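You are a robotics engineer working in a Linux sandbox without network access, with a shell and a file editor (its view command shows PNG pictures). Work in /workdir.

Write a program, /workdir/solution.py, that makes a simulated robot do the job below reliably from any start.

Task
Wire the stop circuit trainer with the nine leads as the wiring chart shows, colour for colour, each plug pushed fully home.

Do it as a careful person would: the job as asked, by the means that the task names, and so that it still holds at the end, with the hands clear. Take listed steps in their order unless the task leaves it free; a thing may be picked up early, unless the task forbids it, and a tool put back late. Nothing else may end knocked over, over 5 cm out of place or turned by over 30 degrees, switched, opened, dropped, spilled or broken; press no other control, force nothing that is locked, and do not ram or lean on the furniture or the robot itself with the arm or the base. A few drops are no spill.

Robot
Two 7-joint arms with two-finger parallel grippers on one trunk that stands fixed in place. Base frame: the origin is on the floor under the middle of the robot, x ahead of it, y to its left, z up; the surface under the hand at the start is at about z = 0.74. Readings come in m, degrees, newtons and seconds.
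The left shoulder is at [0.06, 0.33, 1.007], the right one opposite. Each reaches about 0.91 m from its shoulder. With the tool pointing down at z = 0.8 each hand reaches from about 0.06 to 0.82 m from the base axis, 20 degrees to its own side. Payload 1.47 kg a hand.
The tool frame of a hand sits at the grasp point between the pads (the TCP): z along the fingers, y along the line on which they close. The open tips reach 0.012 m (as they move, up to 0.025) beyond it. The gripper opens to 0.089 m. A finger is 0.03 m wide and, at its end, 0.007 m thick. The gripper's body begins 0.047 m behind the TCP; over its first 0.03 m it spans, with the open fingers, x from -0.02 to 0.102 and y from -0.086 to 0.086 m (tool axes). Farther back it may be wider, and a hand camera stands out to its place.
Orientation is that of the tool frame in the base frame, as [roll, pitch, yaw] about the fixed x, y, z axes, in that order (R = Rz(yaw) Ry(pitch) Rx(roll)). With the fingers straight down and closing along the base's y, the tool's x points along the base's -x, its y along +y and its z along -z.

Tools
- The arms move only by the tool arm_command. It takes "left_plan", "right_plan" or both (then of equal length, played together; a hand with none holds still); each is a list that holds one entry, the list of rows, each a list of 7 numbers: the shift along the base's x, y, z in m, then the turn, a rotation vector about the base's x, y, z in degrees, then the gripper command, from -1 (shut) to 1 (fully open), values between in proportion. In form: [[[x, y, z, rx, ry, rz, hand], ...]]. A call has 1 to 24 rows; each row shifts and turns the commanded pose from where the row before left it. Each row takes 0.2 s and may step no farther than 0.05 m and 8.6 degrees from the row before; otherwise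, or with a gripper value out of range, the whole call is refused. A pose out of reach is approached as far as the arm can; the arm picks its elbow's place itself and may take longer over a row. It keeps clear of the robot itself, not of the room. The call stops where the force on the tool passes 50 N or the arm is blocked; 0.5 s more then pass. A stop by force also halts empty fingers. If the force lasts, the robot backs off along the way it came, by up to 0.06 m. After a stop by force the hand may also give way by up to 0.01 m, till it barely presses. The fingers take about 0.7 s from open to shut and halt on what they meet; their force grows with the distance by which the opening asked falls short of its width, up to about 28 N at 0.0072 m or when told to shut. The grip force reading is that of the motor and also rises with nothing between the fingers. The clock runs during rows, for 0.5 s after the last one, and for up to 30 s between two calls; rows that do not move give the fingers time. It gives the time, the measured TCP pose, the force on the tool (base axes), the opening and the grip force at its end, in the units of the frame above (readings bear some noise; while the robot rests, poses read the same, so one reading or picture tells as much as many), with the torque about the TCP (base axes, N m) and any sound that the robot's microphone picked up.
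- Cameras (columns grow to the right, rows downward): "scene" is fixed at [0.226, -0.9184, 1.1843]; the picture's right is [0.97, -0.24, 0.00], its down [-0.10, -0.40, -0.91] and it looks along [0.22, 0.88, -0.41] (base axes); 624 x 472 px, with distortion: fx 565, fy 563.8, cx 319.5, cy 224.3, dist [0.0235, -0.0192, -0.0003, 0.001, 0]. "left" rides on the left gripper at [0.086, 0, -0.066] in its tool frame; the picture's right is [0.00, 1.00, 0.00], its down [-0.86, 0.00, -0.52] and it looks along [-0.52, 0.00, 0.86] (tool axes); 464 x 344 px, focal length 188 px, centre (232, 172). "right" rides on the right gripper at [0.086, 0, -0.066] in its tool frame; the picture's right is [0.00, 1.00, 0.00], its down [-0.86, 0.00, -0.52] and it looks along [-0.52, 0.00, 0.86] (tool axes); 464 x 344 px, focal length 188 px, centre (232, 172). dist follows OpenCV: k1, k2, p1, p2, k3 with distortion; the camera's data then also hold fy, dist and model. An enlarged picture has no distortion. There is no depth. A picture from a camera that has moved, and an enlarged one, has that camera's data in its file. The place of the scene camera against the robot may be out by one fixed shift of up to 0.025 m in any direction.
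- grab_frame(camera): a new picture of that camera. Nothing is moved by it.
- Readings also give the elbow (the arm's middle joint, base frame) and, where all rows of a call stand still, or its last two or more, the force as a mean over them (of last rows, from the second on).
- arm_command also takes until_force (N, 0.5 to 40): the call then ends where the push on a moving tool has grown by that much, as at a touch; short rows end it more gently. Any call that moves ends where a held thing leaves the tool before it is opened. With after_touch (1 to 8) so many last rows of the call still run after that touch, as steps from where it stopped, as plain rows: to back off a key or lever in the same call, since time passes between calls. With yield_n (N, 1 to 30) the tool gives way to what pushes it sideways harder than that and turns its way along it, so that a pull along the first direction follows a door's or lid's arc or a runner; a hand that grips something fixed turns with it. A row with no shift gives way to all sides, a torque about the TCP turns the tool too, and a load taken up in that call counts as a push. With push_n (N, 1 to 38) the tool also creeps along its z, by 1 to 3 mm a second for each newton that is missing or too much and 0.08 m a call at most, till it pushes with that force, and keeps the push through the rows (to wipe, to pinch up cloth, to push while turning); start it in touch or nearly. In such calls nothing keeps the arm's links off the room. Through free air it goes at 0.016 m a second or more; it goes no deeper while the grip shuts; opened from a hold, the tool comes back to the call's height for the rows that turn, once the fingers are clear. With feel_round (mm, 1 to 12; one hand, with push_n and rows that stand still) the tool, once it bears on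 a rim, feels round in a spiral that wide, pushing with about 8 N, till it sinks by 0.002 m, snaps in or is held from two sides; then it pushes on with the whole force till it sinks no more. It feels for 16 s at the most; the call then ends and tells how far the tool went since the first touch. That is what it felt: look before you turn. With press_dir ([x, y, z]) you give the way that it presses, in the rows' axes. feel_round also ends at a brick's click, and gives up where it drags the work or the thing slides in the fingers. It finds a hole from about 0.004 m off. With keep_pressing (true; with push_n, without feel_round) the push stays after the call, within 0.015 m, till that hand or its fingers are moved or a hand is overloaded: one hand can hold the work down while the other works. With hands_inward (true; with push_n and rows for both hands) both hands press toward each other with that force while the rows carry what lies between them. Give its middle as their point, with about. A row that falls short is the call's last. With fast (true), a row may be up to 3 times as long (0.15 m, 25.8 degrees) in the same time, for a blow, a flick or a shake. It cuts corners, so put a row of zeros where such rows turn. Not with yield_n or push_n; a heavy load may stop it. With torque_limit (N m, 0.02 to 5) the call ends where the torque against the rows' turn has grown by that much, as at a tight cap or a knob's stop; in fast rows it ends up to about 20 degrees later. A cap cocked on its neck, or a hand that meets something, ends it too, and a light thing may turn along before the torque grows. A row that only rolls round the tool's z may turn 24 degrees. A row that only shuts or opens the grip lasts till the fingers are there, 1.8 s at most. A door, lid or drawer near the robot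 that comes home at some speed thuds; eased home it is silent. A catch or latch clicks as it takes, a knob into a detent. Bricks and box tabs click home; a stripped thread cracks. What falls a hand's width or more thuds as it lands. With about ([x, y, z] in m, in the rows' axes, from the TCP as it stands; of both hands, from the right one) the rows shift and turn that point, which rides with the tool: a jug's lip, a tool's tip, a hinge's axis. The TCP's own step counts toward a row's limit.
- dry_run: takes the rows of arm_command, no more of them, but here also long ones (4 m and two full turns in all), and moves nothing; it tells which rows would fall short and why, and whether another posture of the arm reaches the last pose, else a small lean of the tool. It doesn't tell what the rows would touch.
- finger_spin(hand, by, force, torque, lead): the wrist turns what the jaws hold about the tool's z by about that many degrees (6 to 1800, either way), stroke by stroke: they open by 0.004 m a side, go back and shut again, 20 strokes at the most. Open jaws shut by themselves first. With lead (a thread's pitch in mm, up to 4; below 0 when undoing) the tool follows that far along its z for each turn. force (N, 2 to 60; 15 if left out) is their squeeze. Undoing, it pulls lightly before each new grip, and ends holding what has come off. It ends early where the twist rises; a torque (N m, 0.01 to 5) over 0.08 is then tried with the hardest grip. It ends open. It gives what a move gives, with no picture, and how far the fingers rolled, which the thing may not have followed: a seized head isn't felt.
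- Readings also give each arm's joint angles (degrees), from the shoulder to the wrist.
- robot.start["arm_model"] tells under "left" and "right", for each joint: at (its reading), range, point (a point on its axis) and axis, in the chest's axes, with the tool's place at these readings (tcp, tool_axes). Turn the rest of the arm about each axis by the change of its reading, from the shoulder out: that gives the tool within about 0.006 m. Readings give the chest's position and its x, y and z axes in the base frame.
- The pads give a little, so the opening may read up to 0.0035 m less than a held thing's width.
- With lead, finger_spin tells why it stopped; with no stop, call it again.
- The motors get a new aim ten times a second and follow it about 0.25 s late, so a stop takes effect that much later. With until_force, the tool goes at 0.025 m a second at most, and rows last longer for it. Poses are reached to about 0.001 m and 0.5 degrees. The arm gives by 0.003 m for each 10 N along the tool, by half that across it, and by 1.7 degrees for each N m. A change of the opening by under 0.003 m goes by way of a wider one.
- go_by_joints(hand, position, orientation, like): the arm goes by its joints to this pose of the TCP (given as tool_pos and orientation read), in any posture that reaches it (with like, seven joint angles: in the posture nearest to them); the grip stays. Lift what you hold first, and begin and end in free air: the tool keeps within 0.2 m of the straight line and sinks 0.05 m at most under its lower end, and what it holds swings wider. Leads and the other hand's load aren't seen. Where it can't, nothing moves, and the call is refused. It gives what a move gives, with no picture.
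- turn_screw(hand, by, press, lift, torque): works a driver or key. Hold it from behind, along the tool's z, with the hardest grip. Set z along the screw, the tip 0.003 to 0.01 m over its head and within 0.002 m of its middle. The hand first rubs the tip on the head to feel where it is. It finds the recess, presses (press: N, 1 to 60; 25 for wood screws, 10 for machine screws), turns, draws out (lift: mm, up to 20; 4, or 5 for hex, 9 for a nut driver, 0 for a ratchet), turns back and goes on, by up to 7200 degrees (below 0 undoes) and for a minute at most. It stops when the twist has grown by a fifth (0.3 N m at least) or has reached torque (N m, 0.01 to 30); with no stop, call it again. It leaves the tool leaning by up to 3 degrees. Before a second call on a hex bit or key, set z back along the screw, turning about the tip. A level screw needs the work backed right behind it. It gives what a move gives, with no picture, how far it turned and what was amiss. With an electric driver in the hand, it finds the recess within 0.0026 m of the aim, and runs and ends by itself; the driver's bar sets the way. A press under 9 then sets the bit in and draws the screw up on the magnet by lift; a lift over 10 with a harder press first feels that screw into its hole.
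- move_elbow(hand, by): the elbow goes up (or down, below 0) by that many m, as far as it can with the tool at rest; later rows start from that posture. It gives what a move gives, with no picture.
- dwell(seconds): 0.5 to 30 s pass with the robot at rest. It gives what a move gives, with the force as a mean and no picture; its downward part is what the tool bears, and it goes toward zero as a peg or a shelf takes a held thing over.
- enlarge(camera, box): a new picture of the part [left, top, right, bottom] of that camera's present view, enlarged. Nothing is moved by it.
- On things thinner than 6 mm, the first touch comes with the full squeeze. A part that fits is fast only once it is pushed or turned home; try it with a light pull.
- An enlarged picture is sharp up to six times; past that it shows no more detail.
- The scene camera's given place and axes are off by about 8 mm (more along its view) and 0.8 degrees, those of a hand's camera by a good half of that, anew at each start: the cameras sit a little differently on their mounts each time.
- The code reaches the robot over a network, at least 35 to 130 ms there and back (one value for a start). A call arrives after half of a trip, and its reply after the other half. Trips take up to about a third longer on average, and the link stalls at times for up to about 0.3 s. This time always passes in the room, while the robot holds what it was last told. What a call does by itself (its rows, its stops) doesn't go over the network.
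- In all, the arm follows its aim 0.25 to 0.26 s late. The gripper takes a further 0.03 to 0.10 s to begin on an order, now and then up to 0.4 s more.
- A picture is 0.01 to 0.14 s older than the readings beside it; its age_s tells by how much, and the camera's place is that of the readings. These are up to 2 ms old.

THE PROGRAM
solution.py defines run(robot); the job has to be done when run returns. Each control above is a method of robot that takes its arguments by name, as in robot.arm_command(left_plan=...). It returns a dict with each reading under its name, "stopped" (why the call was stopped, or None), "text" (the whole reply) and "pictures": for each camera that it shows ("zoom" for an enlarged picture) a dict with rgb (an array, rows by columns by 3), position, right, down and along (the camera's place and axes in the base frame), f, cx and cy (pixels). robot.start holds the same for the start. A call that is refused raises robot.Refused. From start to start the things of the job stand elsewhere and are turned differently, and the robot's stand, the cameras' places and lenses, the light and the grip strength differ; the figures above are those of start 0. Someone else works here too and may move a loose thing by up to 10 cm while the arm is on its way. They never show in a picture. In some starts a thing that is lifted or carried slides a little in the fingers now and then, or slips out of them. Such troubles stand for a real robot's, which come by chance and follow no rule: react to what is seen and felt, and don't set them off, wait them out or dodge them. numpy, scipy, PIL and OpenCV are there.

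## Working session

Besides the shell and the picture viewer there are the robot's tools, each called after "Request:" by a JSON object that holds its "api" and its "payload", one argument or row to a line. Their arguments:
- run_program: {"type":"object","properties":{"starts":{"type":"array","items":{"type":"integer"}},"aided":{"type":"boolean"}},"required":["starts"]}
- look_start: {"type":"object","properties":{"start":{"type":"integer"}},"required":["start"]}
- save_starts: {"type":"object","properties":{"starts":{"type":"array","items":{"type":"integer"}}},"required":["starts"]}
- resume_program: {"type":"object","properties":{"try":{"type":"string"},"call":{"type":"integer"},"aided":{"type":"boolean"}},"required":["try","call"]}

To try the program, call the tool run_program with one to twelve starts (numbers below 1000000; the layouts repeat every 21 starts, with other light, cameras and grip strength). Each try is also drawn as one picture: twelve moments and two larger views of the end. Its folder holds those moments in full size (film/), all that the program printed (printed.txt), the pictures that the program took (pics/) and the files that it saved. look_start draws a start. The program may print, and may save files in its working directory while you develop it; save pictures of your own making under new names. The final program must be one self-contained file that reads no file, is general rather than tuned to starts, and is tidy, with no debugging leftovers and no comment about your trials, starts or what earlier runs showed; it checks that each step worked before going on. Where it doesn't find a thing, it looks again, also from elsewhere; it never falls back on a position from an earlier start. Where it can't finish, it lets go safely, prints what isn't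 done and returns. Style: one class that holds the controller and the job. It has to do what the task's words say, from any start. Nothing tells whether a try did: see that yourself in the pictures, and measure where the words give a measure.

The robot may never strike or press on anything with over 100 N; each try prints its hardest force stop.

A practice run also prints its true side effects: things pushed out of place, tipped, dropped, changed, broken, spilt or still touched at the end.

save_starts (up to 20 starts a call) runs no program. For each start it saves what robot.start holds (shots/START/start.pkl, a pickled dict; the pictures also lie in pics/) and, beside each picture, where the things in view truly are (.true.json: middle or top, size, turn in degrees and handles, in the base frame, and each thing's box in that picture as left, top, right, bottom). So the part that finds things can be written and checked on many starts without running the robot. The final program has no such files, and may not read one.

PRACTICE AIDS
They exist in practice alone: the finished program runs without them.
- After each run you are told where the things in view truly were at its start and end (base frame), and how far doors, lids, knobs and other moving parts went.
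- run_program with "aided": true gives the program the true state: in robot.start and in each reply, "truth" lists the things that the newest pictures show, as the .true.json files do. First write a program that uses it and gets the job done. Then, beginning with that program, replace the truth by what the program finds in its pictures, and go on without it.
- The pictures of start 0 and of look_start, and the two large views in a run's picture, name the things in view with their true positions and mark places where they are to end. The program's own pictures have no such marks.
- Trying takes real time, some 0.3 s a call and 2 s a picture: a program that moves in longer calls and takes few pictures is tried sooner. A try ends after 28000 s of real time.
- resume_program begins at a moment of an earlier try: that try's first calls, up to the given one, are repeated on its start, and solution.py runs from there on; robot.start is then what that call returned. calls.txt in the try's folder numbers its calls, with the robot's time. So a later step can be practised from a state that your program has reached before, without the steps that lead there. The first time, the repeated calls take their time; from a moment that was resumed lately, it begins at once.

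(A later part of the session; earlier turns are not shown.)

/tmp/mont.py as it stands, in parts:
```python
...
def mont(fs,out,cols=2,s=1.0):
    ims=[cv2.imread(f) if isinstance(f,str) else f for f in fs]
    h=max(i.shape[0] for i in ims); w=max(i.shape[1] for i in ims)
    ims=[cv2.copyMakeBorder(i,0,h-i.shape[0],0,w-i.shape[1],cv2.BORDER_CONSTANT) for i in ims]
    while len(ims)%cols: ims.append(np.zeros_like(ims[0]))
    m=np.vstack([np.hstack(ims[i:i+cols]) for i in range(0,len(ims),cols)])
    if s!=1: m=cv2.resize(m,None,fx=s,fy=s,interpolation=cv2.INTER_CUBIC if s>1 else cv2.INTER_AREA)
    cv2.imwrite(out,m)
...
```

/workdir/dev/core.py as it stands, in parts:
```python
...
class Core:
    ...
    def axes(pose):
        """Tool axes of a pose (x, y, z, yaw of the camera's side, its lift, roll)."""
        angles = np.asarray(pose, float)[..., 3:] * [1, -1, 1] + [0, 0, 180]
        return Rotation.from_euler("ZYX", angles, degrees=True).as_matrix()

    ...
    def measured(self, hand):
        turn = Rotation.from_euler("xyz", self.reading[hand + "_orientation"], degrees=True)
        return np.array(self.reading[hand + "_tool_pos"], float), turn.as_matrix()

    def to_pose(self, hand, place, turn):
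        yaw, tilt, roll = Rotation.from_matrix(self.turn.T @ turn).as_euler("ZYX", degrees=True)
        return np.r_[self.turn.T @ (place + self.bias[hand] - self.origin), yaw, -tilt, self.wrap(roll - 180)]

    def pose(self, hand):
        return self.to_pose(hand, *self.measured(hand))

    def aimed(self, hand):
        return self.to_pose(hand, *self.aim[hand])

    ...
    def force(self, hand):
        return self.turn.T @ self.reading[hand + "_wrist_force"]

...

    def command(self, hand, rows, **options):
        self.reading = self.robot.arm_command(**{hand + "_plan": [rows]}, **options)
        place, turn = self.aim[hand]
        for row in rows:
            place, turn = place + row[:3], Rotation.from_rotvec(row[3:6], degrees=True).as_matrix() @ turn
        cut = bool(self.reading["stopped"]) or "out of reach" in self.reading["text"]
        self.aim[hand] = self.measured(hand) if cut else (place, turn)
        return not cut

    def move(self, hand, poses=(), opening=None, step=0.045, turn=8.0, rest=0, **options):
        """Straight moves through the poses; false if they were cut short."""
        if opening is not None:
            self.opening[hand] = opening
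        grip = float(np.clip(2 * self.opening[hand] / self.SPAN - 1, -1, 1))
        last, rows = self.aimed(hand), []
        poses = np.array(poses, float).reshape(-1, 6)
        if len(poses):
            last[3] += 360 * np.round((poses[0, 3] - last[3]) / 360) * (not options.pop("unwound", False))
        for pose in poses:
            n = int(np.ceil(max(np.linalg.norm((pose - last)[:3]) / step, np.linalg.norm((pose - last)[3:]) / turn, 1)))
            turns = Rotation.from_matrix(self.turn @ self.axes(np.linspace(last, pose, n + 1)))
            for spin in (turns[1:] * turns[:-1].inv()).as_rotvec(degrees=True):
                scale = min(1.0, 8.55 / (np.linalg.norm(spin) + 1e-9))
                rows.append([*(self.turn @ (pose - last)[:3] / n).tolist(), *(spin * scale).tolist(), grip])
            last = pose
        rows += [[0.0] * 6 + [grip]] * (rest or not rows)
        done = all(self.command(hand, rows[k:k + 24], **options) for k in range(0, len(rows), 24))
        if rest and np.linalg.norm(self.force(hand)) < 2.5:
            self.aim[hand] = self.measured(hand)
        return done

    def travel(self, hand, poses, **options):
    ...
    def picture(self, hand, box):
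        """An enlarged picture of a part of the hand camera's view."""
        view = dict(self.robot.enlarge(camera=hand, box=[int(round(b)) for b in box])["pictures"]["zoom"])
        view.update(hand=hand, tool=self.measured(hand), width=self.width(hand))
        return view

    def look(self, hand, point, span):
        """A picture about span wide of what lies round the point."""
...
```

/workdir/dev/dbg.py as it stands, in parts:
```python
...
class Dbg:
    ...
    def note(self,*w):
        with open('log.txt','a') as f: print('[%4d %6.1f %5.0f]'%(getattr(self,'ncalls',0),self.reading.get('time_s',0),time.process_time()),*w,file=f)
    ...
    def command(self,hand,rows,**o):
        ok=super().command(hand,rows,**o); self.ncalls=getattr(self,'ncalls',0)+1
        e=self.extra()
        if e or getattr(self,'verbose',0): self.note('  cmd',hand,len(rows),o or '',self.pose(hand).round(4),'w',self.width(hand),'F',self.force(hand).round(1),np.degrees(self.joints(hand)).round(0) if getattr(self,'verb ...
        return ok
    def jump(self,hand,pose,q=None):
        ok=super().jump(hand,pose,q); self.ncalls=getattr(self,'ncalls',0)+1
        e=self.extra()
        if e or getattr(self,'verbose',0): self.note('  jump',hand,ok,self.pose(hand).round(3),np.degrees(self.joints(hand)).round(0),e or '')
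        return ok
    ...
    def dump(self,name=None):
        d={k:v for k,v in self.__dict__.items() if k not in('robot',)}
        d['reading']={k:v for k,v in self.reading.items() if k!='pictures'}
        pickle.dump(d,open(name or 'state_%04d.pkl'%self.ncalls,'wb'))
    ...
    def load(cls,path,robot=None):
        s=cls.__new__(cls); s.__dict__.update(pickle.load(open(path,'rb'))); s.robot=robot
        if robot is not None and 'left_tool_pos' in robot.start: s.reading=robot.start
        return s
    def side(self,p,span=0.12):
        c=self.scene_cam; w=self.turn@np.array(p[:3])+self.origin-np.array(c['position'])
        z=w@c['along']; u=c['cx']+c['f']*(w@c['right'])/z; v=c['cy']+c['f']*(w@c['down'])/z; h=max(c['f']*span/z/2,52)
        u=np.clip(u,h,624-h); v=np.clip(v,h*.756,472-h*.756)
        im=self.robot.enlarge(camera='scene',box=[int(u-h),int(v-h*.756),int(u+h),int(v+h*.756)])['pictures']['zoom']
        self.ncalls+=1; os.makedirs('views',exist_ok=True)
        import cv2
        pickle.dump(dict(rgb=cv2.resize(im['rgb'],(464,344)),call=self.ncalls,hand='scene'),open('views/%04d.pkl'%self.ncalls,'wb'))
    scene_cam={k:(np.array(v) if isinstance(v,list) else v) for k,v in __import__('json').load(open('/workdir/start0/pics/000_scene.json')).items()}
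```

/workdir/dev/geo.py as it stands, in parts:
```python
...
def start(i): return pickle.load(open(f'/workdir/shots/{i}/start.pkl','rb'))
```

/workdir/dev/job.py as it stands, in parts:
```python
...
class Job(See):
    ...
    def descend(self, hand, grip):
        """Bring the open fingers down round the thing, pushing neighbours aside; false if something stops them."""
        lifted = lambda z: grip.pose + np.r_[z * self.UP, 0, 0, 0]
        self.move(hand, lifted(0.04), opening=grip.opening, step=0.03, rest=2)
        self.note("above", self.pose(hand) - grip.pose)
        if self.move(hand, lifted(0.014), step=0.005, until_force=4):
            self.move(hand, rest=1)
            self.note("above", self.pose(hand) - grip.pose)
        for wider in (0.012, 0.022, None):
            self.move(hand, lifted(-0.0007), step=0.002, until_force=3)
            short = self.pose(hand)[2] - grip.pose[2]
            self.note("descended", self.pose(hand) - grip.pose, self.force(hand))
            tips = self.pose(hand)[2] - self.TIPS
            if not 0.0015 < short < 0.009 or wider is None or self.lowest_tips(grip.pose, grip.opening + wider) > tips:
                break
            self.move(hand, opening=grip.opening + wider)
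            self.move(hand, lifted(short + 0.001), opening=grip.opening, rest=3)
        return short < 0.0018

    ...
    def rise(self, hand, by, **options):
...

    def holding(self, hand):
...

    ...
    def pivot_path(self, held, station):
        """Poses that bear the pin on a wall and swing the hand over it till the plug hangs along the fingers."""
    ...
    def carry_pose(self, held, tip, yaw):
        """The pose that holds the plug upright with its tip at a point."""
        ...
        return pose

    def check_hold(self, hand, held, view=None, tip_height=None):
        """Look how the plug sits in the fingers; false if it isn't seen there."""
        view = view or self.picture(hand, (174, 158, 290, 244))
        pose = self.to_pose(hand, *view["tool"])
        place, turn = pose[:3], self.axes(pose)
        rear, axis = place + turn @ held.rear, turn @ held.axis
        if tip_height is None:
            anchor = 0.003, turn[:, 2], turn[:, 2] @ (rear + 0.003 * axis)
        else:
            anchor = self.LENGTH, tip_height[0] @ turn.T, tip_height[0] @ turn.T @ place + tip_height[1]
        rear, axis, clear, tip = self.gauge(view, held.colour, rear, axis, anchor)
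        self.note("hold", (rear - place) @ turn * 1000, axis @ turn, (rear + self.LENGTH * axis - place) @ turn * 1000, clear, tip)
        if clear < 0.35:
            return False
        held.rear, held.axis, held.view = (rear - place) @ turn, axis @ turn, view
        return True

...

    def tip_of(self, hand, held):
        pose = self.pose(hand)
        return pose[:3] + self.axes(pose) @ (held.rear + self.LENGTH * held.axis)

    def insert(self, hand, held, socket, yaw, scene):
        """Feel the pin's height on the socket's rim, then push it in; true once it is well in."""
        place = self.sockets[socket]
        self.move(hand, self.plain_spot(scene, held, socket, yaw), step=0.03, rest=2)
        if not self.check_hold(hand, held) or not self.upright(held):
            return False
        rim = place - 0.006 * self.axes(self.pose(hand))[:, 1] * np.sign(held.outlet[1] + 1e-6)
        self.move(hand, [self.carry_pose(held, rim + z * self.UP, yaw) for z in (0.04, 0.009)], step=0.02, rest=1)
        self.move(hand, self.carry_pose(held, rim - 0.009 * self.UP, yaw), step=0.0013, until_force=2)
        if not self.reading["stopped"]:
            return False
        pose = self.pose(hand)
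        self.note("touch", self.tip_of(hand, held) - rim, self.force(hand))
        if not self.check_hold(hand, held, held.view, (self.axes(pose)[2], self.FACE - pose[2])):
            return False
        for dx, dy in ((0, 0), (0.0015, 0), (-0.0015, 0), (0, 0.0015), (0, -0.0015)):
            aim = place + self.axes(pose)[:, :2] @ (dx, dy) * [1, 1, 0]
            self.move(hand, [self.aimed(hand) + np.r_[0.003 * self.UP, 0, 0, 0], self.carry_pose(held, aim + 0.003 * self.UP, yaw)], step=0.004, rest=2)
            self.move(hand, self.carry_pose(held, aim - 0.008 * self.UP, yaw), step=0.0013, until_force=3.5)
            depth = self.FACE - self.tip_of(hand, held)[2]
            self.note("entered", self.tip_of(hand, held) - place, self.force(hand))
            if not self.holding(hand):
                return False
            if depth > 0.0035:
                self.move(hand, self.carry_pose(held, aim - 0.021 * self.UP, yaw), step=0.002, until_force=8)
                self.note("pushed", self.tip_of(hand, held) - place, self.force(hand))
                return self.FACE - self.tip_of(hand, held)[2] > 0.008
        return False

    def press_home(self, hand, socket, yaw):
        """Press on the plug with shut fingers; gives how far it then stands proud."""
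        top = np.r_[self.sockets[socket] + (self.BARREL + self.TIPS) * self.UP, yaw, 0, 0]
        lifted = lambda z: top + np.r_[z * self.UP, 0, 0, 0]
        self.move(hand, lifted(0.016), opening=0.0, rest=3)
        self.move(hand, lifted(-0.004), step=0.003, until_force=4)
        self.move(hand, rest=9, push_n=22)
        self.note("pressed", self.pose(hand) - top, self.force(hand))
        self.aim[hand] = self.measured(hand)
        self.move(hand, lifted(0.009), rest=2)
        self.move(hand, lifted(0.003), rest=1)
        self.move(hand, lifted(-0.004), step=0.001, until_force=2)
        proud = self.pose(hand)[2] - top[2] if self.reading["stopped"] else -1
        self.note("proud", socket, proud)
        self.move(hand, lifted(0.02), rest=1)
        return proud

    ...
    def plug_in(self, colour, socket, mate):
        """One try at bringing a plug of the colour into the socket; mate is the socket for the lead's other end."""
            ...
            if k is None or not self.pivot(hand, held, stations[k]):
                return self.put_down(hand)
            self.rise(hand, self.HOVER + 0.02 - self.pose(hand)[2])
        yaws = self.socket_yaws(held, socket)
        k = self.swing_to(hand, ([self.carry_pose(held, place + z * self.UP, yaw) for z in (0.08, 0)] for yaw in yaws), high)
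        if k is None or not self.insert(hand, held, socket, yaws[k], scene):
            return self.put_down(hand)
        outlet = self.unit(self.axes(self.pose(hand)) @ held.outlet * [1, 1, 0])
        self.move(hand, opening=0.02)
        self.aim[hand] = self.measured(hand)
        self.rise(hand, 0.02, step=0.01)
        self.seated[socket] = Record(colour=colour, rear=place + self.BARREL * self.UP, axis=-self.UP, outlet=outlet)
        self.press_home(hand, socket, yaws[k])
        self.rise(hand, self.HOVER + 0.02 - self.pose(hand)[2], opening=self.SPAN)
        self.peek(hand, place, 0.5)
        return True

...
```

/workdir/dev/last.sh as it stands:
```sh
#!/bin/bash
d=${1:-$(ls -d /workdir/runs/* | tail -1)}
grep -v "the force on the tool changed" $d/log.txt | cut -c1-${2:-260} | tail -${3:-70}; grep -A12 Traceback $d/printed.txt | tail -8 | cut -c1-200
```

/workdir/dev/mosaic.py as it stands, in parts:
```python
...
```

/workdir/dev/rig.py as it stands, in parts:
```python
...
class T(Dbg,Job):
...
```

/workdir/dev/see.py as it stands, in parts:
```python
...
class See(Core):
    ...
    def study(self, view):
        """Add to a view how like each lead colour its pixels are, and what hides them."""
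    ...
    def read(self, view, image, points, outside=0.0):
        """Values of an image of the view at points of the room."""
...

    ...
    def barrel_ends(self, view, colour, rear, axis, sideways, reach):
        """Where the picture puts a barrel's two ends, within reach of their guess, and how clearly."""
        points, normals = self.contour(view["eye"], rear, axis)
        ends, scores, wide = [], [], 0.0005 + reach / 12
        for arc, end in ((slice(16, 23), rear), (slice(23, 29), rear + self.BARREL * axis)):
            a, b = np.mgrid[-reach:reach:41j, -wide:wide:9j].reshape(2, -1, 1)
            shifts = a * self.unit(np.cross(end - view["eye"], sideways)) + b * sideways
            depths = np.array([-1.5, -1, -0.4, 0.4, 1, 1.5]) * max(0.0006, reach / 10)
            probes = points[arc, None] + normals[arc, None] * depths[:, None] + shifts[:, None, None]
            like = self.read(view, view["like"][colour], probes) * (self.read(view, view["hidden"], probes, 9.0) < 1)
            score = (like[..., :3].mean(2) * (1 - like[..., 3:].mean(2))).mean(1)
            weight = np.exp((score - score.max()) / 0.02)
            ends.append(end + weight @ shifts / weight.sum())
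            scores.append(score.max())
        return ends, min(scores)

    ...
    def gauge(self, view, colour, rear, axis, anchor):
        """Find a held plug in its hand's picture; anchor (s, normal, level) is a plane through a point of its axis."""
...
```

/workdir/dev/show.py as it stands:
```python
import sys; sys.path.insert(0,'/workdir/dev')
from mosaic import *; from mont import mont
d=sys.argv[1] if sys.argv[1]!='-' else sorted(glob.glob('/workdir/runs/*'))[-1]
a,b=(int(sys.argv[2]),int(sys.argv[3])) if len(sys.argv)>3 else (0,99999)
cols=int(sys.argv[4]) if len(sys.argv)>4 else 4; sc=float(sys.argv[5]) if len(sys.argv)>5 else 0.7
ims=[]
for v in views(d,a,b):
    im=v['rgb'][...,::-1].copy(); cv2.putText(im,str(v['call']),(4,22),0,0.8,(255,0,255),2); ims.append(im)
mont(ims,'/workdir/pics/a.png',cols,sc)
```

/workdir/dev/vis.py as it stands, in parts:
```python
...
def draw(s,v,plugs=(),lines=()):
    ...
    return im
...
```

Request:
{"api": "resume_program", "payload": {
  "try": "015_start1",
  "call": 35
}}

```text
start 1: the program crashed; ended at 109 s after 38 calls; force stops 0; side effects: sc blue2 b is still touched; picture: runs/017_start1/film.png
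truly, at the start (base frame, m): yellow lead middle [0.659, 0.391, 0.746]; yellow plug middle [0.785, 0.367, 0.746], turned -55.0 degrees; yellow plug middle [0.577, 0.285, 0.746], turned 4.0 degrees; yellow lead middle [0.616, 0.322, 0.751]; yellow plug middle [0.545, 0.416, 0.746], turned 83.0 degrees; yellow plug middle [0.554, 0.339, 0.746], turned 82.0 degrees; green lead middle [0.672, 0.37, 0.752]; green plug middle [0.747, 0.459, 0.746], turned 80.0 degrees; green plug middle [0.639, 0.408, 0.745], turned -62.0 degrees; green lead middle [0.75, 0.067, 0.753]; green plug middle [0.694, 0.145, 0.768], turned -90.0 degrees; green plug middle [0.66, 0.003, 0.747], turned -52.0 degrees; black lead middle [0.695, -0.092, 0.758]; black plug middle [0.644, 0.04, 0.747], turned -5.0 degrees; black plug middle [0.638, -0.186, 0.747], turned -93.0 degrees; blue lead middle [0.67, 0.096, 0.765]
truly, at the end (base frame, m): yellow lead middle [0.659, 0.391, 0.746]; yellow plug middle [0.785, 0.367, 0.746], turned -55.0 degrees; yellow plug middle [0.577, 0.285, 0.746], turned 4.0 degrees; yellow lead middle [0.616, 0.322, 0.751]; yellow plug middle [0.545, 0.416, 0.746], turned 83.0 degrees; yellow plug middle [0.554, 0.339, 0.746], turned 82.0 degrees; green lead middle [0.672, 0.37, 0.752]; green plug middle [0.747, 0.459, 0.746], turned 80.0 degrees; green plug middle [0.639, 0.408, 0.745], turned -62.0 degrees; green lead middle [0.75, 0.067, 0.753]; green plug middle [0.694, 0.145, 0.768], turned -90.0 degrees; green plug middle [0.66, 0.003, 0.747], turned -52.0 degrees; black lead middle [0.695, -0.092, 0.758]; black plug middle [0.644, 0.04, 0.747], turned -5.0 degrees; black plug middle [0.638, -0.186, 0.747], turned -93.0 degrees; blue lead middle [0.67, 0.096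, 0.765]
Traceback (most recent call last):
  File "solution.py", line 7, in run
    s.note('RESULT',a,s.plug_in(2,a,b))
                      ~~~~~~~~~^^^^^^^
  File "/workdir/dev/job.py", line 395, in plug_in
    self.peek(hand, self.spot + 0.25 * self.UP, 0.7)
    ~~~~~~~~~^^^^^^^^^^^^^^^^^^^^^^^^^^^^^^^^^^^^^^^
  File "/workdir/dev/rig.py", line 12, in peek
    def peek(s,hand,point,span): s.side(point,span)
                                 ~~~~~~^^^^^^^^^^^^
  File "/workdir/dev/dbg.py", line 36, in side
    im=self.robot.enlarge(camera='scene',box=[int(u-h),int(v-h*.756),int(u+h),int(v+h*.756)])['pictures']['zoom']
       ~~~~~~~~~~~~~~~~~~^^^^^^^^^^^^^^^^^^^^^^^^^^^^^^^^^^^^^^^^^^^^^^^^^^^^^^^^^^^^^^^^^^^^
Refused: -18 is not a number from 0 to 624
```

```bash
/workdir/dev/last.sh
```

```text
[  51   66.1     4] scene [37, 45] (-53,-340,6 q73 m47) (-38,-379,4 q68 m64) (74,92,7 q54 m23) (82,-22,9 q67 m42)
[  51   66.1     4] rough [(array([-0.053, -0.34 ,  0.006]), 'right', np.float64(10.6))]
[  59   76.3     5] scene [53] (-52,-340,6 q88 m64) (-38,-378,7 q86 m50)
[  59   76.3     5] fine ('right', array([ -0.039 ,  -0.3446,   0.0258, -21.2041,   0.    ,   0.    ]), 0.016, np.float64(6.555633231327189), array([-0.9297,  0.3607, -0.0746]), array([ 0.3658,  0.9279, -0.0721]))
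[  61   80.3     5] above [-0.0008  0.0002  0.0385  0.0318  0.1     0.2   ]
[  63   82.6     5] above [ 0.0002 -0.0031  0.0128  0.0318  0.1     0.2   ]
[  64   84.7     5] descended [ 0.001  -0.0011  0.0039  0.0318 -0.     -0.3   ] [0.2    0.1001 0.9   ]
[  67   88.2     5] descended [ 0.0007  0.0007  0.0006  0.0318 -0.     -0.3   ] [-0.2     0.0999 -0.3   ]
[  68   89.2     5] closed 0.0118
[  69   91.0     5] lifted 0.0118 [ 0.3001 -0.1999 -0.3   ] None
[  70   91.0     5] hold [ 0.3992 -0.6042 17.9872] [-0.9145  0.0169  0.4042] [-43.4972   0.2067  37.3896] 0.70138687 True
[  70   91.0     5] spot [-0.06 -0.49  0.  ]
  File "solution.py", line 7, in run
    s.note('RESULT',a,s.plug_in(2,a,b))
                      ~~~~~~~~~^^^^^^^
  File "/workdir/dev/job.py", line 395, in plug_in
    self.peek(hand, self.spot + 0.25 * self.UP, 0.7)
    ~~~~~~~~~^^^^^^^^^^^^^^^^^^^^^^^^^^^^^^^^^^^^^^^
  File "/workdir/dev/rig.py", line 12, in peek
    def peek(s,hand,point,span): s.side(point,span)
```

```bash
cd /workdir/dev; sed -i 's|h=max(c\[.f.\]\*span/z/2,52)|h=np.clip(c["f"]*span/z/2,52,310)|' dbg.py; python show.py - 53 99 5 0.6
cat > ../solution.py <<'E'
import sys; sys.path.insert(0,'/workdir/dev')
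from rig import *
def run(robot):
    s=T.load('/workdir/runs/015_start1/setup.pkl',robot); s.seated={}
    h='right'
    P=np.array([-0.039,-0.3446,0.06,-21.2,0,0])
    s.jump(h,P+[0,0.1,0.2,0,0,0])
    def go(tag,p,rest=0,**o):
        a=s.aim[h]
        n=len(p) and 1
        s.move(h,p,**o) if len(p) else None
        if rest: s.command(h,[[0.]*6+[2*s.opening[h]/s.SPAN-1]]*rest)
        s.note(tag,((s.pose(h)-s.aimed(h))*[1000,1000,1000,1,1,1]).round(1))
    for d in ([0,-0.15,0.1],[0.1,0.1,0.1],[-0.1,0.05,0.1]):
        go('away',P+np.r_[d,30,10,0])
        go('hover',P+[0,0,0.1,0,0,0]); go('rest',[],1); go('rest',[],3)
        go('down',P+[0,0,0.04,0,0,0],step=0.03); go('rest',[],2)
        go('guard',P+[0,0,0.014,0,0,0],step=0.005,until_force=4); go('rest',[],2)
        go('guard',P,step=0.002,until_force=4); go('rest',[],2)
        go('y+1',P+[0,0.001,0,0,0,0]); go('y+2',P+[0,0.002,0,0,0,0]); go('x+1',P+[0.001,0.002,0,0,0,0]); go('x+2',P+[0.002,0.002,0,0,0,0]); go('back',P)
E
```

```text
(no output)
```

View /workdir/pics/a.png

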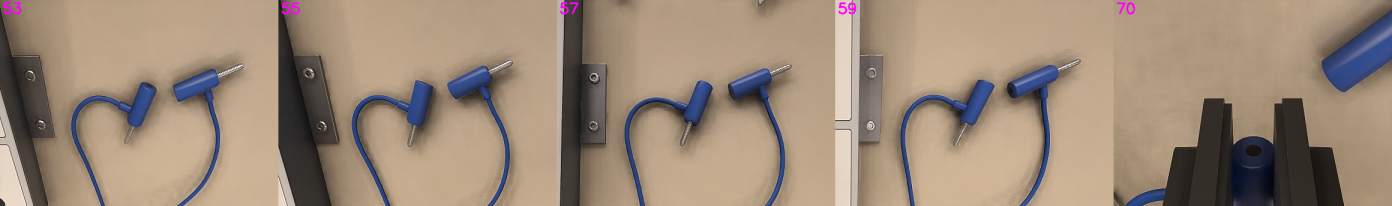

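Request:
{"api": "resume_program", "payload": {
  "try": "015_start1",
  "call": 35
}}

```text
start 1: the program ran to its end; ended at 107 s after 46 calls; force stops 0; side effects: none; picture: runs/018_start1/film.png
truly, at the start (base frame, m): yellow lead middle [0.659, 0.391, 0.746]; yellow plug middle [0.785, 0.367, 0.746], turned -55.0 degrees; yellow plug middle [0.577, 0.285, 0.746], turned 4.0 degrees; yellow lead middle [0.616, 0.322, 0.751]; yellow plug middle [0.545, 0.416, 0.746], turned 83.0 degrees; yellow plug middle [0.554, 0.339, 0.746], turned 82.0 degrees; green lead middle [0.672, 0.37, 0.752]; green plug middle [0.747, 0.459, 0.746], turned 80.0 degrees; green plug middle [0.639, 0.408, 0.745], turned -62.0 degrees; green lead middle [0.75, 0.067, 0.753]; green plug middle [0.694, 0.145, 0.768], turned -90.0 degrees; green plug middle [0.66, 0.003, 0.747], turned -52.0 degrees; black lead middle [0.695, -0.092, 0.758]; black plug middle [0.644, 0.04, 0.747], turned -5.0 degrees; black plug middle [0.638, -0.186, 0.747], turned -93.0 degrees; blue lead middle [0.67, 0.096, 0.765]
truly, at the end (base frame, m): yellow lead middle [0.659, 0.391, 0.746]; yellow plug middle [0.577, 0.285, 0.746], turned 4.0 degrees; yellow lead middle [0.616, 0.322, 0.751]; yellow plug middle [0.545, 0.416, 0.746], turned 83.0 degrees; yellow plug middle [0.554, 0.339, 0.746], turned 82.0 degrees; green lead middle [0.672, 0.37, 0.752]; green plug middle [0.639, 0.408, 0.745], turned -62.0 degrees; green lead middle [0.75, 0.067, 0.753]; black lead middle [0.695, -0.092, 0.758]; black plug middle [0.638, -0.186, 0.747], turned -93.0 degrees; blue lead middle [0.67, 0.096, 0.765]; blue plug middle [0.645, 0.194, 0.747], turned 140.0 degrees; blue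 plug middle [0.654, 0.075, 0.745], turned -16.0 degrees; red lead middle [0.707, -0.081, 0.765]; red plug middle [0.646, -0.086, 0.747], turned 25.0 degrees; red plug middle [0.65, -0.129, 0.746], turned -33.0 degrees
```

```bash
/workdir/dev/last.sh | cut -c21-80 | paste - - -
```

```text
away [1.2 1.8 0.3 0.1 0.1 0.1]	hover [ 2.4 -0.5 -0.8  0.1  0.1  0.1]	rest [ 1.4  0.9 -0.8  0.1  0.2  0.1]
rest [ 1.3  0.7 -0.9  0.1  0.1  0.1]	down [ 1.5  0.7 -0.8  0.1  0.   0. ]	rest [ 1.7  1.  -0.2  0.1  0.1  0.1]
guard [-0.7 -0.8  1.1  0.1  0.1  0. ]	rest [-0.4 -0.7  1.5  0.1  0.1  0.1]	guard [-0.3  0.8 -0.1  0.1  0.1  0.1]
rest [-0.2  0.7  0.1  0.1  0.1  0.1]	y+1 [-0.2  0.5  0.2  0.1  0.1  0.1]	y+2 [-0.2 -0.4  0.1  0.1  0.1  0.1]
x+1 [ 0.1 -0.7  0.3  0.1  0.1  0. ]	x+2 [0.6 0.3 0.7 0.1 0.1 0.1]	back [-0.2 -0.9 -0.2  0.1  0.2  0.1]
away [-0.7  1.1 -2.7  0.2 -0.2 -0.3]	hover [ 0.6  1.6  1.6 -0.3  0.3  0.3]	rest [ 1.1  1.6  1.3 -0.1  0.2  0.1]
rest [ 1.1  1.7  1.3 -0.1  0.2  0.1]	down [ 1.4 -0.   0.6  0.  -0.1  0. ]	rest [ 1.5 -0.2  1.2  0.   0.1  0. ]
guard [ 0.1 -0.8  0.4  0.   0.   0. ]	rest [ 0.3 -0.8  0.7  0.   0.1  0. ]	guard [ 0.6 -0.7 -0.6  0.   0.   0. ]
rest [ 0.6 -0.7 -0.5  0.   0.   0. ]	y+1 [ 0.6 -1.7 -0.5  0.   0.   0. ]	y+2 [-0.2 -1.3 -0.6  0.   0.1  0. ]
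x+1 [ 0.  -0.5 -0.4  0.   0.   0. ]	x+2 [-1.  -0.5 -0.6  0.   0.   0. ]	back [-1.4 -0.4 -0.4  0.   0.1  0. ]
away [ 0.  -0.2 -4.4  0.1 -0.   0. ]	hover [-0.4  1.5 -1.2 -0.2  0.  -0.1]	rest [-0.9  1.5 -1.6  0.   0.1 -0.2]
rest [-0.9  1.5 -1.6  0.   0.1 -0.2]	down [-0.1  2.4 -0.7  0.   0.  -0.2]	rest [-0.3  2.3 -0.7  0.   0.1 -0.2]
guard [ 0.4  1.   0.7  0.   0.  -0.2]	rest [ 0.3  0.9  0.7  0.   0.1 -0.2]	guard [-0.4 -0.1 -1.5  0.   0.  -0.2]
rest [-0.4 -0.1 -1.3  0.   0.1 -0.2]	y+1 [-0.2  0.2 -1.1  0.   0.1 -0.2]	y+2 [-0.1  0.1 -0.2  0.   0.1 -0.2]
x+1 [ 0.4  1.   0.   0.   0.1 -0.2]	x+2 [ 0.4  0.3 -0.1  0.   0.1 -0.2]	back [-1.2  0.4 -0.6  0.   0.1 -0.2]
```

```bash
cd /workdir/dev
python - <<'E'
p='core.py'; s=open(p).read()
i=s.index("    def command("); j=s.index("    def move(")
s=s[:i]+'''    def command(self, hand, rows, **options):
        """Play rows, and keep track of the pose that the arm now aims for; false if they were cut short."""
        self.reading = self.robot.arm_command(**{hand + "_plan": [rows]}, **options)
        (place, turn), (now, turned) = self.aim[hand], self.measured(hand)
        places = np.cumsum([place] + [row[:3] for row in rows], 0)
        if self.reading["stopped"] or "out of reach" in self.reading["text"] or "push_n" in options:
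            line = np.linspace(places[:-1], places[1:], 30).reshape(-1, 3)
            nearest = line[np.linalg.norm(line - now, axis=1).argmin()]
            self.aim[hand] = nearest if "row's line" in self.reading["text"] else now, turned
            return False
        for row in rows:
            turn = Rotation.from_rotvec(row[3:6], degrees=True).as_matrix() @ turn
        trust = 0.15 * (not any(rows[-1][:6]) and np.linalg.norm(self.force(hand)) < 2.5)
        turn = Rotation.from_rotvec(trust * Rotation.from_matrix(turned @ turn.T).as_rotvec()).as_matrix() @ turn
        self.aim[hand] = places[-1] + trust * (now - places[-1]), turn
        return True

'''+s[j:]
s=s.replace('''        done = all(self.command(hand, rows[k:k + 24], **options) for k in range(0, len(rows), 24))
        if rest and np.linalg.norm(self.force(hand)) < 2.5:
            self.aim[hand] = self.measured(hand)
        return done
''','''        return all(self.command(hand, rows[k:k + 24], **options) for k in range(0, len(rows), 24))
''')
open(p,'w').write(s)
p='see.py'; s=open(p).read()
s=s.replace('''            like = self.read(view, view["like"][colour], probes) * (self.read(view, view["hidden"], probes, 9.0) < 1)
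            score = (like[..., :3].mean(2) * (1 - like[..., 3:].mean(2))).mean(1)
''','''            like, shown = self.read(view, view["like"][colour], probes), self.read(view, view["hidden"], probes, 9.0) < 1
            score = (like * shown)[..., :3].mean(2) * (1 - np.where(shown, like, 0.5)[..., 3:].mean(2))
            score = score.mean(1) * (self.read(view, np.ones_like(view["grey"]), probes).min((1, 2)) > 0.9)
''')
open(p,'w').write(s)
p='job.py'; s=open(p).read()
s=s.replace('''        self.move(hand, lifted(0.04), opening=grip.opening, step=0.03, rest=2)
        self.note("above", self.pose(hand) - grip.pose)
        if self.move(hand, lifted(0.014), step=0.005, until_force=4):
            self.move(hand, rest=1)
            self.note("above", self.pose(hand) - grip.pose)
''','''        self.move(hand, lifted(0.04), opening=grip.opening, step=0.03, rest=1)
        self.move(hand, lifted(0.012), step=0.005, until_force=4)
        self.note("above", self.pose(hand) - grip.pose)
''')
s=s.replace("view = view or self.picture(hand, (174, 158, 290, 244))","view = view or self.look(hand, self.point_of(hand, held, 0.022), 0.1)")
s=s.replace('''    def tip_of(self, hand, held):
        pose = self.pose(hand)
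        return pose[:3] + self.axes(pose) @ (held.rear + self.LENGTH * held.axis)
''','''    def point_of(self, hand, held, s=LENGTH):
        """Where a point of the held plug's axis is; the tip, unless told otherwise."""
        pose = self.pose(hand)
        return pose[:3] + self.axes(pose) @ (held.rear + s * held.axis)

    def trim(self, hand, held, tip):
        """Bring the pin's tip to a point by small steps, as the arm's joints stick a little."""
        for k in range(4):
            miss = tip - self.point_of(hand, held)
            if np.linalg.norm(miss[:2]) < 0.0005 + 0.0001 * k and abs(miss[2]) < 0.001:
                break
            self.move(hand, self.aimed(hand) + np.r_[miss * (0.7 if k else 1), 0, 0, 0], step=0.004)
'''.replace("s=LENGTH","s=See.LENGTH")).replace("self.tip_of(","self.point_of(")
i=s.index("        for dx, dy in ((0, 0), (0.0015, 0)"); j=s.index("    def press_home(")
s=s[:i]+'''        for dx, dy in ((0, 0), (0, 0), (0.0015, 0), (-0.0015, 0), (0, 0.0015), (0, -0.0015)):
            aim = place + self.axes(pose)[:, :2] @ (dx, dy) * [1, 1, 0]
            self.move(hand, [self.aimed(hand) + np.r_[0.004 * self.UP, 0, 0, 0]] + [self.carry_pose(held, aim + z * self.UP, yaw) for z in (0.005, 0.003)], step=0.004)
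            self.trim(hand, held, aim + 0.0018 * self.UP)
            self.note("trimmed", self.point_of(hand, held) - place)
            self.rise(hand, -0.009, step=0.0013, until_force=3.5)
            self.note("entered", self.point_of(hand, held) - place, self.force(hand))
            if not self.holding(hand):
                return False
            if self.FACE - self.point_of(hand, held)[2] > 0.0035:
                self.move(hand, self.carry_pose(held, aim - 0.021 * self.UP, yaw), step=0.002, until_force=8)
                self.note("pushed", self.point_of(hand, held) - place, self.force(hand))
                return self.FACE - self.point_of(hand, held)[2] > 0.008
        return False

'''+s[j:]
s=s.replace("        self.aim[hand] = self.measured(hand)\n        self.move(hand, lifted(0.009), rest=2)\n        self.move(hand, lifted(0.003), rest=1)\n",
"        self.move(hand, lifted(0.012), rest=1)\n        self.aim[hand] = self.measured(hand)\n        self.move(hand, lifted(0.004), step=0.004)\n")
s=s.replace("        self.move(hand, opening=0.02)\n        self.aim[hand] = self.measured(hand)\n","        self.move(hand, opening=0.02)\n")
open(p,'w').write(s)
E
cat > ../solution.py <<'E'
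import sys; sys.path.insert(0,'/workdir/dev')
from rig import *
def run(robot):
    s=T.load('/workdir/runs/015_start1/setup.pkl',robot); s.seated={}
    try:
        for a,b in (('R','N'),('N','R')):
            s.note('RESULT',a,s.plug_in(2,a,b))
    except Exception: s.note(traceback.format_exc())
    s.dump('end.pkl')
E
```

```text
(no output)
```

Request:
{"api": "resume_program", "payload": {
  "try": "015_start1",
  "call": 35
}}

```text
start 1: the program ran to its end; ended at 134 s after 47 calls; force stops 0; side effects: sc blue2 b is still touched; picture: runs/019_start1/film.png
truly, at the start (base frame, m): yellow lead middle [0.659, 0.391, 0.746]; yellow plug middle [0.785, 0.367, 0.746], turned -55.0 degrees; yellow plug middle [0.577, 0.285, 0.746], turned 4.0 degrees; yellow lead middle [0.616, 0.322, 0.751]; yellow plug middle [0.545, 0.416, 0.746], turned 83.0 degrees; yellow plug middle [0.554, 0.339, 0.746], turned 82.0 degrees; green lead middle [0.672, 0.37, 0.752]; green plug middle [0.747, 0.459, 0.746], turned 80.0 degrees; green plug middle [0.639, 0.408, 0.745], turned -62.0 degrees; green lead middle [0.75, 0.067, 0.753]; green plug middle [0.694, 0.145, 0.768], turned -90.0 degrees; green plug middle [0.66, 0.003, 0.747], turned -52.0 degrees; black lead middle [0.695, -0.092, 0.758]; black plug middle [0.644, 0.04, 0.747], turned -5.0 degrees; black plug middle [0.638, -0.186, 0.747], turned -93.0 degrees; blue lead middle [0.67, 0.096, 0.765]
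truly, at the end (base frame, m): yellow lead middle [0.659, 0.391, 0.746]; yellow plug middle [0.785, 0.367, 0.746], turned -55.0 degrees; yellow plug middle [0.577, 0.285, 0.746], turned 4.0 degrees; yellow lead middle [0.616, 0.322, 0.751]; yellow plug middle [0.545, 0.416, 0.746], turned 83.0 degrees; yellow plug middle [0.554, 0.339, 0.746], turned 82.0 degrees; green lead middle [0.672, 0.37, 0.752]; green plug middle [0.747, 0.459, 0.746], turned 80.0 degrees; green plug middle [0.639, 0.408, 0.745], turned -62.0 degrees; green lead middle [0.75, 0.067, 0.753]; green plug middle [0.694, 0.145, 0.768], turned -90.0 degrees; green plug middle [0.66, 0.003, 0.747], turned -52.0 degrees; black lead middle [0.695, -0.092, 0.758]; black plug middle [0.644, 0.04, 0.747], turned -5.0 degrees; black plug middle [0.638, -0.186, 0.747], turned -93.0 degrees; blue lead middle [0.67, 0.096, 0.765]
```

```bash
/workdir/dev/last.sh
```

```text
[  51   67.3     5] scene [37, 45] (-53,-340,6 q74 m48) (81,-22,10 q63 m43) (-38,-377,6 q71 m46) (74,91,9 q55 m30)
[  51   67.3     5] rough [(array([-0.053, -0.34 ,  0.006]), 'right', np.float64(8.7))]
[  59   78.8     6] scene [53] (-38,-378,6 q90 m65) (-53,-340,6 q91 m65)
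[  59   78.8     6] fine ('right', array([ -0.0392,  -0.3446,   0.0258, -21.543 ,   0.    ,   0.    ]), 0.016, np.float64(6.715627701914138), array([-0.9271,  0.366 , -0.0809]), array([ 0.3721,  0.9247, -0.0807]))
[  62   84.8     6] above [-0.0012 -0.0015  0.0119 -0.0293 -0.2     0.1   ]
[  63   86.6     6] descended [ 0.001  -0.0016  0.004  -0.0293 -0.2     0.1   ] [ 0.4007 -1.4998  0.6   ]
[  66   90.4     6] descended [-0.0003 -0.0018  0.     -0.0293  0.3     0.1   ] [ 0.5003 -0.5998  0.8   ]
[  67   91.4     6] closed 0.0119
[  68   93.1     6] lifted 0.0119 [-0.1003  0.6     0.8   ] None
[  69   93.1     6] hold [ 1.2939  0.1707 18.8795] [-0.9996  0.0017  0.0279] [-46.6874   0.2538  20.2184] 0.5013034 False
[  69   93.1     6] spot [-0.06 -0.49  0.  ]
[  74  116.7     7] station 0 namespace(place=array([-0.07 , -0.255,  0.   ]), yaw=-90, cost=np.float64(2.352437575177379))
[  77  123.2     7] pivoted True [ 0.0008  0.0001  0.0019 -0.0723 -0.4     0.1   ] [-0.3     0.0999 -0.6   ] 0.0126
[  82  133.6     7] hold [-5.9112  0.7043 16.2582] [-0.4321 -0.017   0.9017] [-26.6525  -0.1116  59.5379] 0.16418864 False
[  82  133.6     7] put down
[  82  133.6     7] Traceback (most recent call last):
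  File "solution.py", line 7, in run
    s.note('RESULT',a,s.plug_in(2,a,b))
                      ~~~~~~~~~^^^^^^^
  File "/workdir/dev/job.py", line 416, in plug_in
    return self.put_down(hand)
           ~~~~~~~~~~~~~^^^^^^
  File "/workdir/dev/job.py", line 362, in put_down
    raise RuntimeError("put down")
RuntimeError: put down
```

```bash
cd /workdir/dev; python show.py - 60 99 3 1; tail -14 ../runs/019_start1/calls.txt
```

```text
69 93.2 s enlarge
70 94.8 s arm_command
71 111.2 s arm_command
72 111.3 s enlarge
73 112.9 s arm_command
74 116.7 s arm_command
75 117.9 s arm_command
76 119.8 s arm_command
77 123.2 s arm_command
78 124.5 s arm_command
79 126.0 s arm_command
80 132.2 s arm_command
81 133.6 s arm_command
82 133.6 s enlarge
```

View /workdir/pics/a.png

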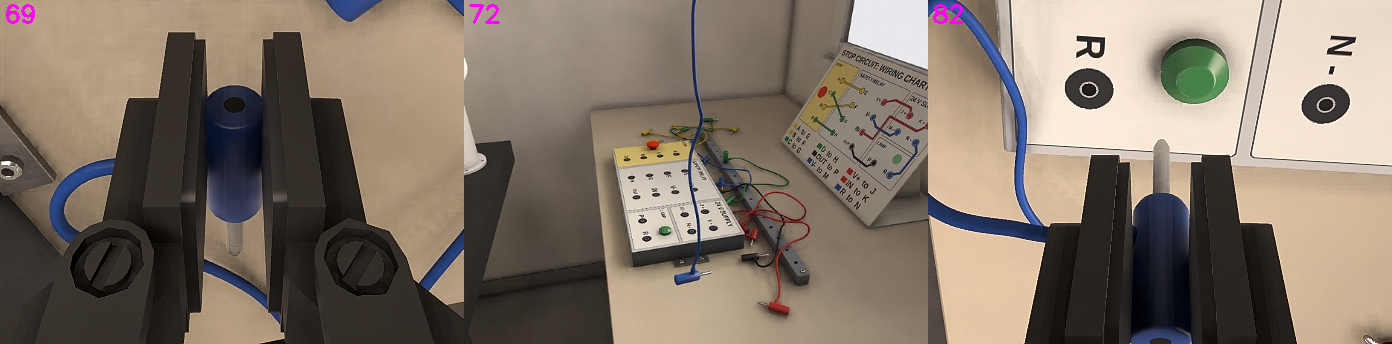

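```bash
cd /workdir/dev; cat > ../solution.py <<'E'
import sys; sys.path.insert(0,'/workdir/dev')
from rig import *
def run(robot):
    s=T.load('/workdir/runs/019_start1/end.pkl',robot); h='right'; s.aim[h]=s.measured(h); s.verbose=1; s.ncalls=74
    held=Record(colour=2,rear=np.array([1.3,0,18.9])/1000,axis=np.array([-1,0,0.03]),outlet=np.array([0,-1.,0]))
    st=Record(place=np.array([0.05,-0.225,0]),yaw=0)
    path=s.pivot_path(held,st)
    s.move(h,path[0],step=0.025); s.move(h,path[1]+[0,0,0.03,0,0,0]); s.move(h,path[1],step=0.005,until_force=4)
    for p in path[2:]:
        s.move(h,p,step=0.004); s.side(s.point_of(h,held,0.0)+[-0.01,0,0],0.1)
    s.look(h,s.point_of(h,held,0.0),0.12)
    s.dump('end.pkl')
E
```

```text
(no output)
```

Request:
{"api": "resume_program", "payload": {
  "try": "019_start1",
  "call": 74
}}

```text
start 1: the program ran to its end; ended at 132 s after 22 calls; force stops 0; side effects: sc blue2 b is still touched; picture: runs/020_start1/film.png
truly, at the start (base frame, m): yellow lead middle [0.659, 0.391, 0.746]; yellow plug middle [0.785, 0.367, 0.746], turned -55.0 degrees; yellow plug middle [0.577, 0.285, 0.746], turned 4.0 degrees; yellow lead middle [0.616, 0.322, 0.751]; yellow plug middle [0.545, 0.416, 0.746], turned 83.0 degrees; yellow plug middle [0.554, 0.339, 0.746], turned 82.0 degrees; green lead middle [0.672, 0.37, 0.752]; green plug middle [0.747, 0.459, 0.746], turned 80.0 degrees; green plug middle [0.639, 0.408, 0.745], turned -62.0 degrees; green lead middle [0.75, 0.067, 0.753]; green plug middle [0.694, 0.145, 0.768], turned -90.0 degrees; green plug middle [0.66, 0.003, 0.747], turned -52.0 degrees; black lead middle [0.695, -0.092, 0.758]; black plug middle [0.644, 0.04, 0.747], turned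 -5.0 degrees; black plug middle [0.638, -0.186, 0.747], turned -93.0 degrees; blue lead middle [0.67, 0.096, 0.765]
truly, at the end (base frame, m): yellow lead middle [0.659, 0.391, 0.746]; yellow plug middle [0.577, 0.285, 0.746], turned 4.0 degrees; yellow lead middle [0.616, 0.322, 0.751]; yellow plug middle [0.545, 0.416, 0.746], turned 83.0 degrees; yellow plug middle [0.554, 0.339, 0.746], turned 82.0 degrees; green lead middle [0.672, 0.37, 0.752]; green plug middle [0.747, 0.459, 0.746], turned 80.0 degrees; green plug middle [0.639, 0.408, 0.745], turned -62.0 degrees; green lead middle [0.75, 0.067, 0.753]; green plug middle [0.66, 0.003, 0.747], turned -52.0 degrees; black lead middle [0.695, -0.092, 0.758]; black plug middle [0.644, 0.04, 0.747], turned -5.0 degrees; black plug middle [0.637, -0.191, 0.746], turned -82.0 degrees; blue lead middle [0.67, 0.096, 0.764]; blue plug middle [0.645, 0.194, 0.747], turned 140.0 degrees; blue plug middle [0.654, 0.075, 0.745], turned -16.0 degrees
```

```bash
/workdir/dev/last.sh; cd /workdir/dev;  python show.py - 60 199 4 0.7
```

```text
[  75  119.8     1]   cmd right 12  [ 0.0822 -0.2222  0.1574  0.0277 40.2    -0.1   ] w 0.0122 F [ 0.1  0.8 -0.2]  
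[  76  120.9     1]   cmd right 2  [ 0.0806 -0.2248  0.0915 -0.0723 40.2    -0.2   ] w 0.0122 F [-0.2  1.2  0.1]  
[  77  122.8     1]   cmd right 6 {'until_force': 4} [ 0.0814 -0.2247  0.0642 -0.0723 40.2    -0.2   ] w 0.0122 F [-0.8  0.6 -0.8]  
[  78  123.8     1]   cmd right 2  [ 0.0743 -0.2246  0.0645 -0.0723 40.2    -0.2   ] w 0.0122 F [-0.7  0.5 -0.8]  
[  80  124.9     1]   cmd right 2  [ 0.0747 -0.2263  0.0699 -0.0723 35.8    -0.1   ] w 0.012 F [ 5.4 -0.6 -0.7]  
[  82  125.9     1]   cmd right 2  [ 0.0735 -0.2266  0.0743 -0.0723 30.8     0.    ] w 0.012 F [ 7.  -0.1 -1.2]  
[  84  126.9     1]   cmd right 2  [ 0.072  -0.2261  0.0784 -0.3723 26.      0.    ] w 0.012 F [ 6.  -0.7 -0.8]  
[  86  128.0     1]   cmd right 2  [ 0.0689 -0.2257  0.0824 -0.1723 20.9     0.    ] w 0.0123 F [ 6.7 -1.2  0.6]  
[  88  128.8     1]   cmd right 1  [ 0.065  -0.2257  0.0849 -0.1723 15.9    -0.3   ] w 0.0123 F [ 3.7 -0.1 -0.1]  
[  90  129.7     1]   cmd right 1  [ 0.0607 -0.2251  0.0871  0.1277 10.3     0.1   ] w 0.0123 F [ 4.3 -1.  -0.3]  
[  92  130.7     1]   cmd right 1  [ 0.0586 -0.2254  0.0877  0.2277  5.1    -0.1   ] w 0.0118 F [3.1 0.2 0.3]  
[  94  131.5     1]   cmd right 1  [ 0.0544 -0.2248  0.0891  0.2277 -0.      0.    ] w 0.0127 F [1.1 0.7 0.8]  
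```

View /workdir/pics/a.png

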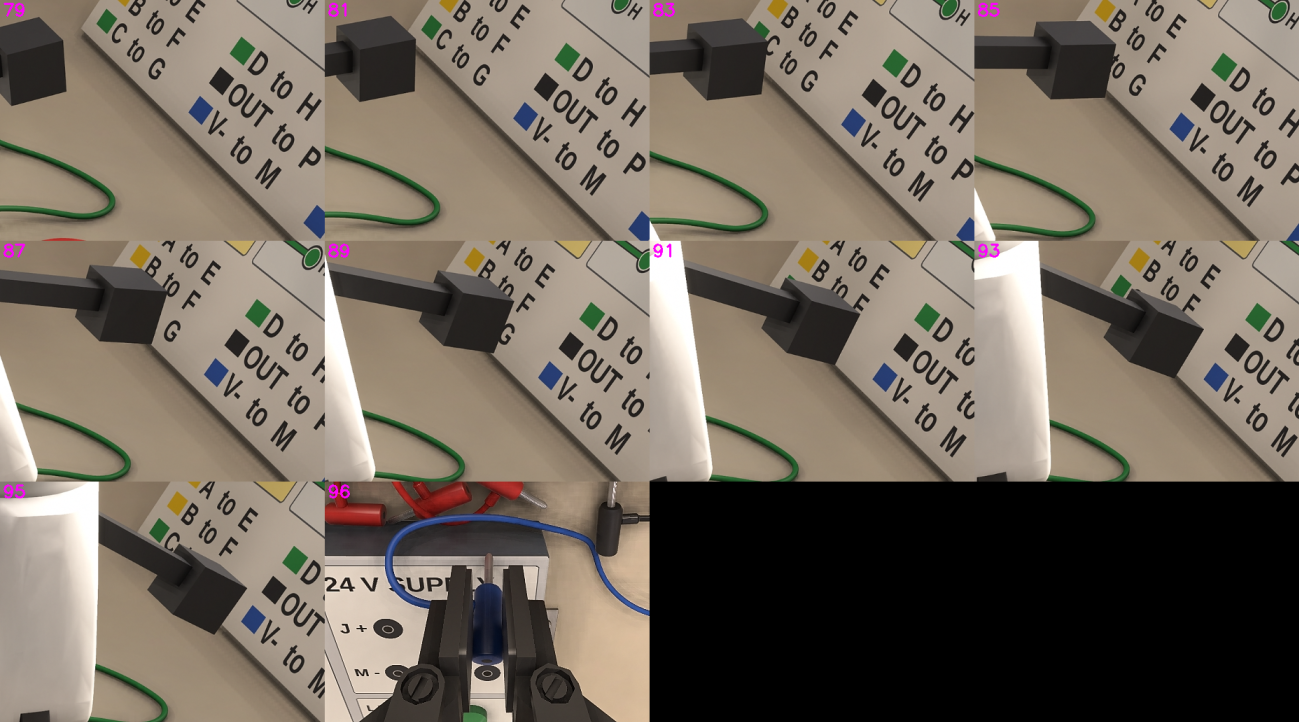

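```bash
cd /workdir/dev; python - <<'E'
p='dbg.py'; s=open(p).read()
i=s.index("    scene_cam={")
s=s[:i]+'''    @property
    def scene_cam(self):
        k=int(os.getcwd().split('start')[-1])%21
        return pickle.load(open('/workdir/shots/%d/start.pkl'%k,'rb'))['pictures']['scene']
'''
open(p,'w').write(s)
E
cat > t_d.py <<'E'
from vis import *
from t_b import load
s,V=load(1,'015')
ims=[]
for f,guesses in (('020_start1/views/0096',((-14,5,10),)),):
  v=pickle.load(open('/workdir/runs/%s.pkl'%f,'rb')); s.study(v)
  P=s.to_pose(v['hand'],*v['tool']); R=s.axes(P)
  for x,z,th in guesses:
   for zt in (48,52,56,60):
    a=np.array([np.sin(np.radians(th)),0,np.cos(np.radians(th))])
    an=(0.048,R[:,2],P[:3]@R[:,2]+zt/1000)
    t=time.time(); r,ax,*q=s.gauge(v,2,P[:3]+R@np.array([x,0,z])/1000,R@a,an)
    print((r-P[:3])@R*1000,ax@R,(r+0.048*ax-P[:3])@R*1000,q,r+0.048*ax)
    ims.append(draw(s,v,[Record(rear=r,axis=ax,outlet=R[:,1])]))
mont(ims,'/workdir/pics/a.png',4,0.8)
E
python t_d.py
```

```text
[-1.871  -0.0485  0.0732] [-0.0435  0.034   0.9985] [-3.9587  1.5841 48.    ] [np.float32(0.36698666), False] [ 0.0504 -0.2264  0.0411]
[-8.4724 -0.0176  4.1275] [0.0678 0.0265 0.9973] [-5.2165  1.2565 52.    ] [np.float32(0.3878947), False] [ 0.0492 -0.2261  0.0371]
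[-17.7524  -0.1232   9.9018] [0.2781 0.0186 0.9604] [-4.4047  0.7682 56.    ] [np.float32(0.40501222), True] [ 0.05   -0.2256  0.0331]
[-26.9451   0.0591  16.0651] [0.4026 0.0122 0.9153] [-7.6221  0.6455 60.    ] [np.float32(0.5021439), True] [ 0.0468 -0.2255  0.0291]
```

Request:
{"api": "resume_program", "payload": {
  "try": "019_start1",
  "call": 74
}}

```text
start 1: the program ran to its end; ended at 132 s after 22 calls; force stops 0; side effects: sc blue2 b is still touched; picture: runs/021_start1/film.png
truly, at the start (base frame, m): yellow lead middle [0.659, 0.391, 0.746]; yellow plug middle [0.785, 0.367, 0.746], turned -55.0 degrees; yellow plug middle [0.577, 0.285, 0.746], turned 4.0 degrees; yellow lead middle [0.616, 0.322, 0.751]; yellow plug middle [0.545, 0.416, 0.746], turned 83.0 degrees; yellow plug middle [0.554, 0.339, 0.746], turned 82.0 degrees; green lead middle [0.672, 0.37, 0.752]; green plug middle [0.747, 0.459, 0.746], turned 80.0 degrees; green plug middle [0.639, 0.408, 0.745], turned -62.0 degrees; green lead middle [0.75, 0.067, 0.753]; green plug middle [0.694, 0.145, 0.768], turned -90.0 degrees; green plug middle [0.66, 0.003, 0.747], turned -52.0 degrees; black lead middle [0.695, -0.092, 0.758]; black plug middle [0.644, 0.04, 0.747], turned -5.0 degrees; black plug middle [0.638, -0.186, 0.747], turned -93.0 degrees; blue lead middle [0.67, 0.096, 0.765]
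truly, at the end (base frame, m): yellow lead middle [0.659, 0.391, 0.746]; yellow plug middle [0.577, 0.285, 0.746], turned 4.0 degrees; yellow lead middle [0.616, 0.322, 0.751]; yellow plug middle [0.545, 0.416, 0.746], turned 83.0 degrees; yellow plug middle [0.554, 0.339, 0.746], turned 82.0 degrees; green lead middle [0.672, 0.37, 0.752]; green plug middle [0.747, 0.459, 0.746], turned 80.0 degrees; green plug middle [0.639, 0.408, 0.745], turned -62.0 degrees; green lead middle [0.75, 0.067, 0.753]; green plug middle [0.66, 0.003, 0.747], turned -52.0 degrees; black lead middle [0.695, -0.092, 0.758]; black plug middle [0.644, 0.04, 0.747], turned -5.0 degrees; black plug middle [0.638, -0.19, 0.746], turned -74.0 degrees; blue lead middle [0.67, 0.096, 0.765]; blue plug middle [0.645, 0.194, 0.747], turned 140.0 degrees; blue plug middle [0.654, 0.075, 0.746], turned -16.0 degrees
```

```bash
cd /workdir/dev;  python show.py - 60 199 4 0.7
```

```text
(no output)
```

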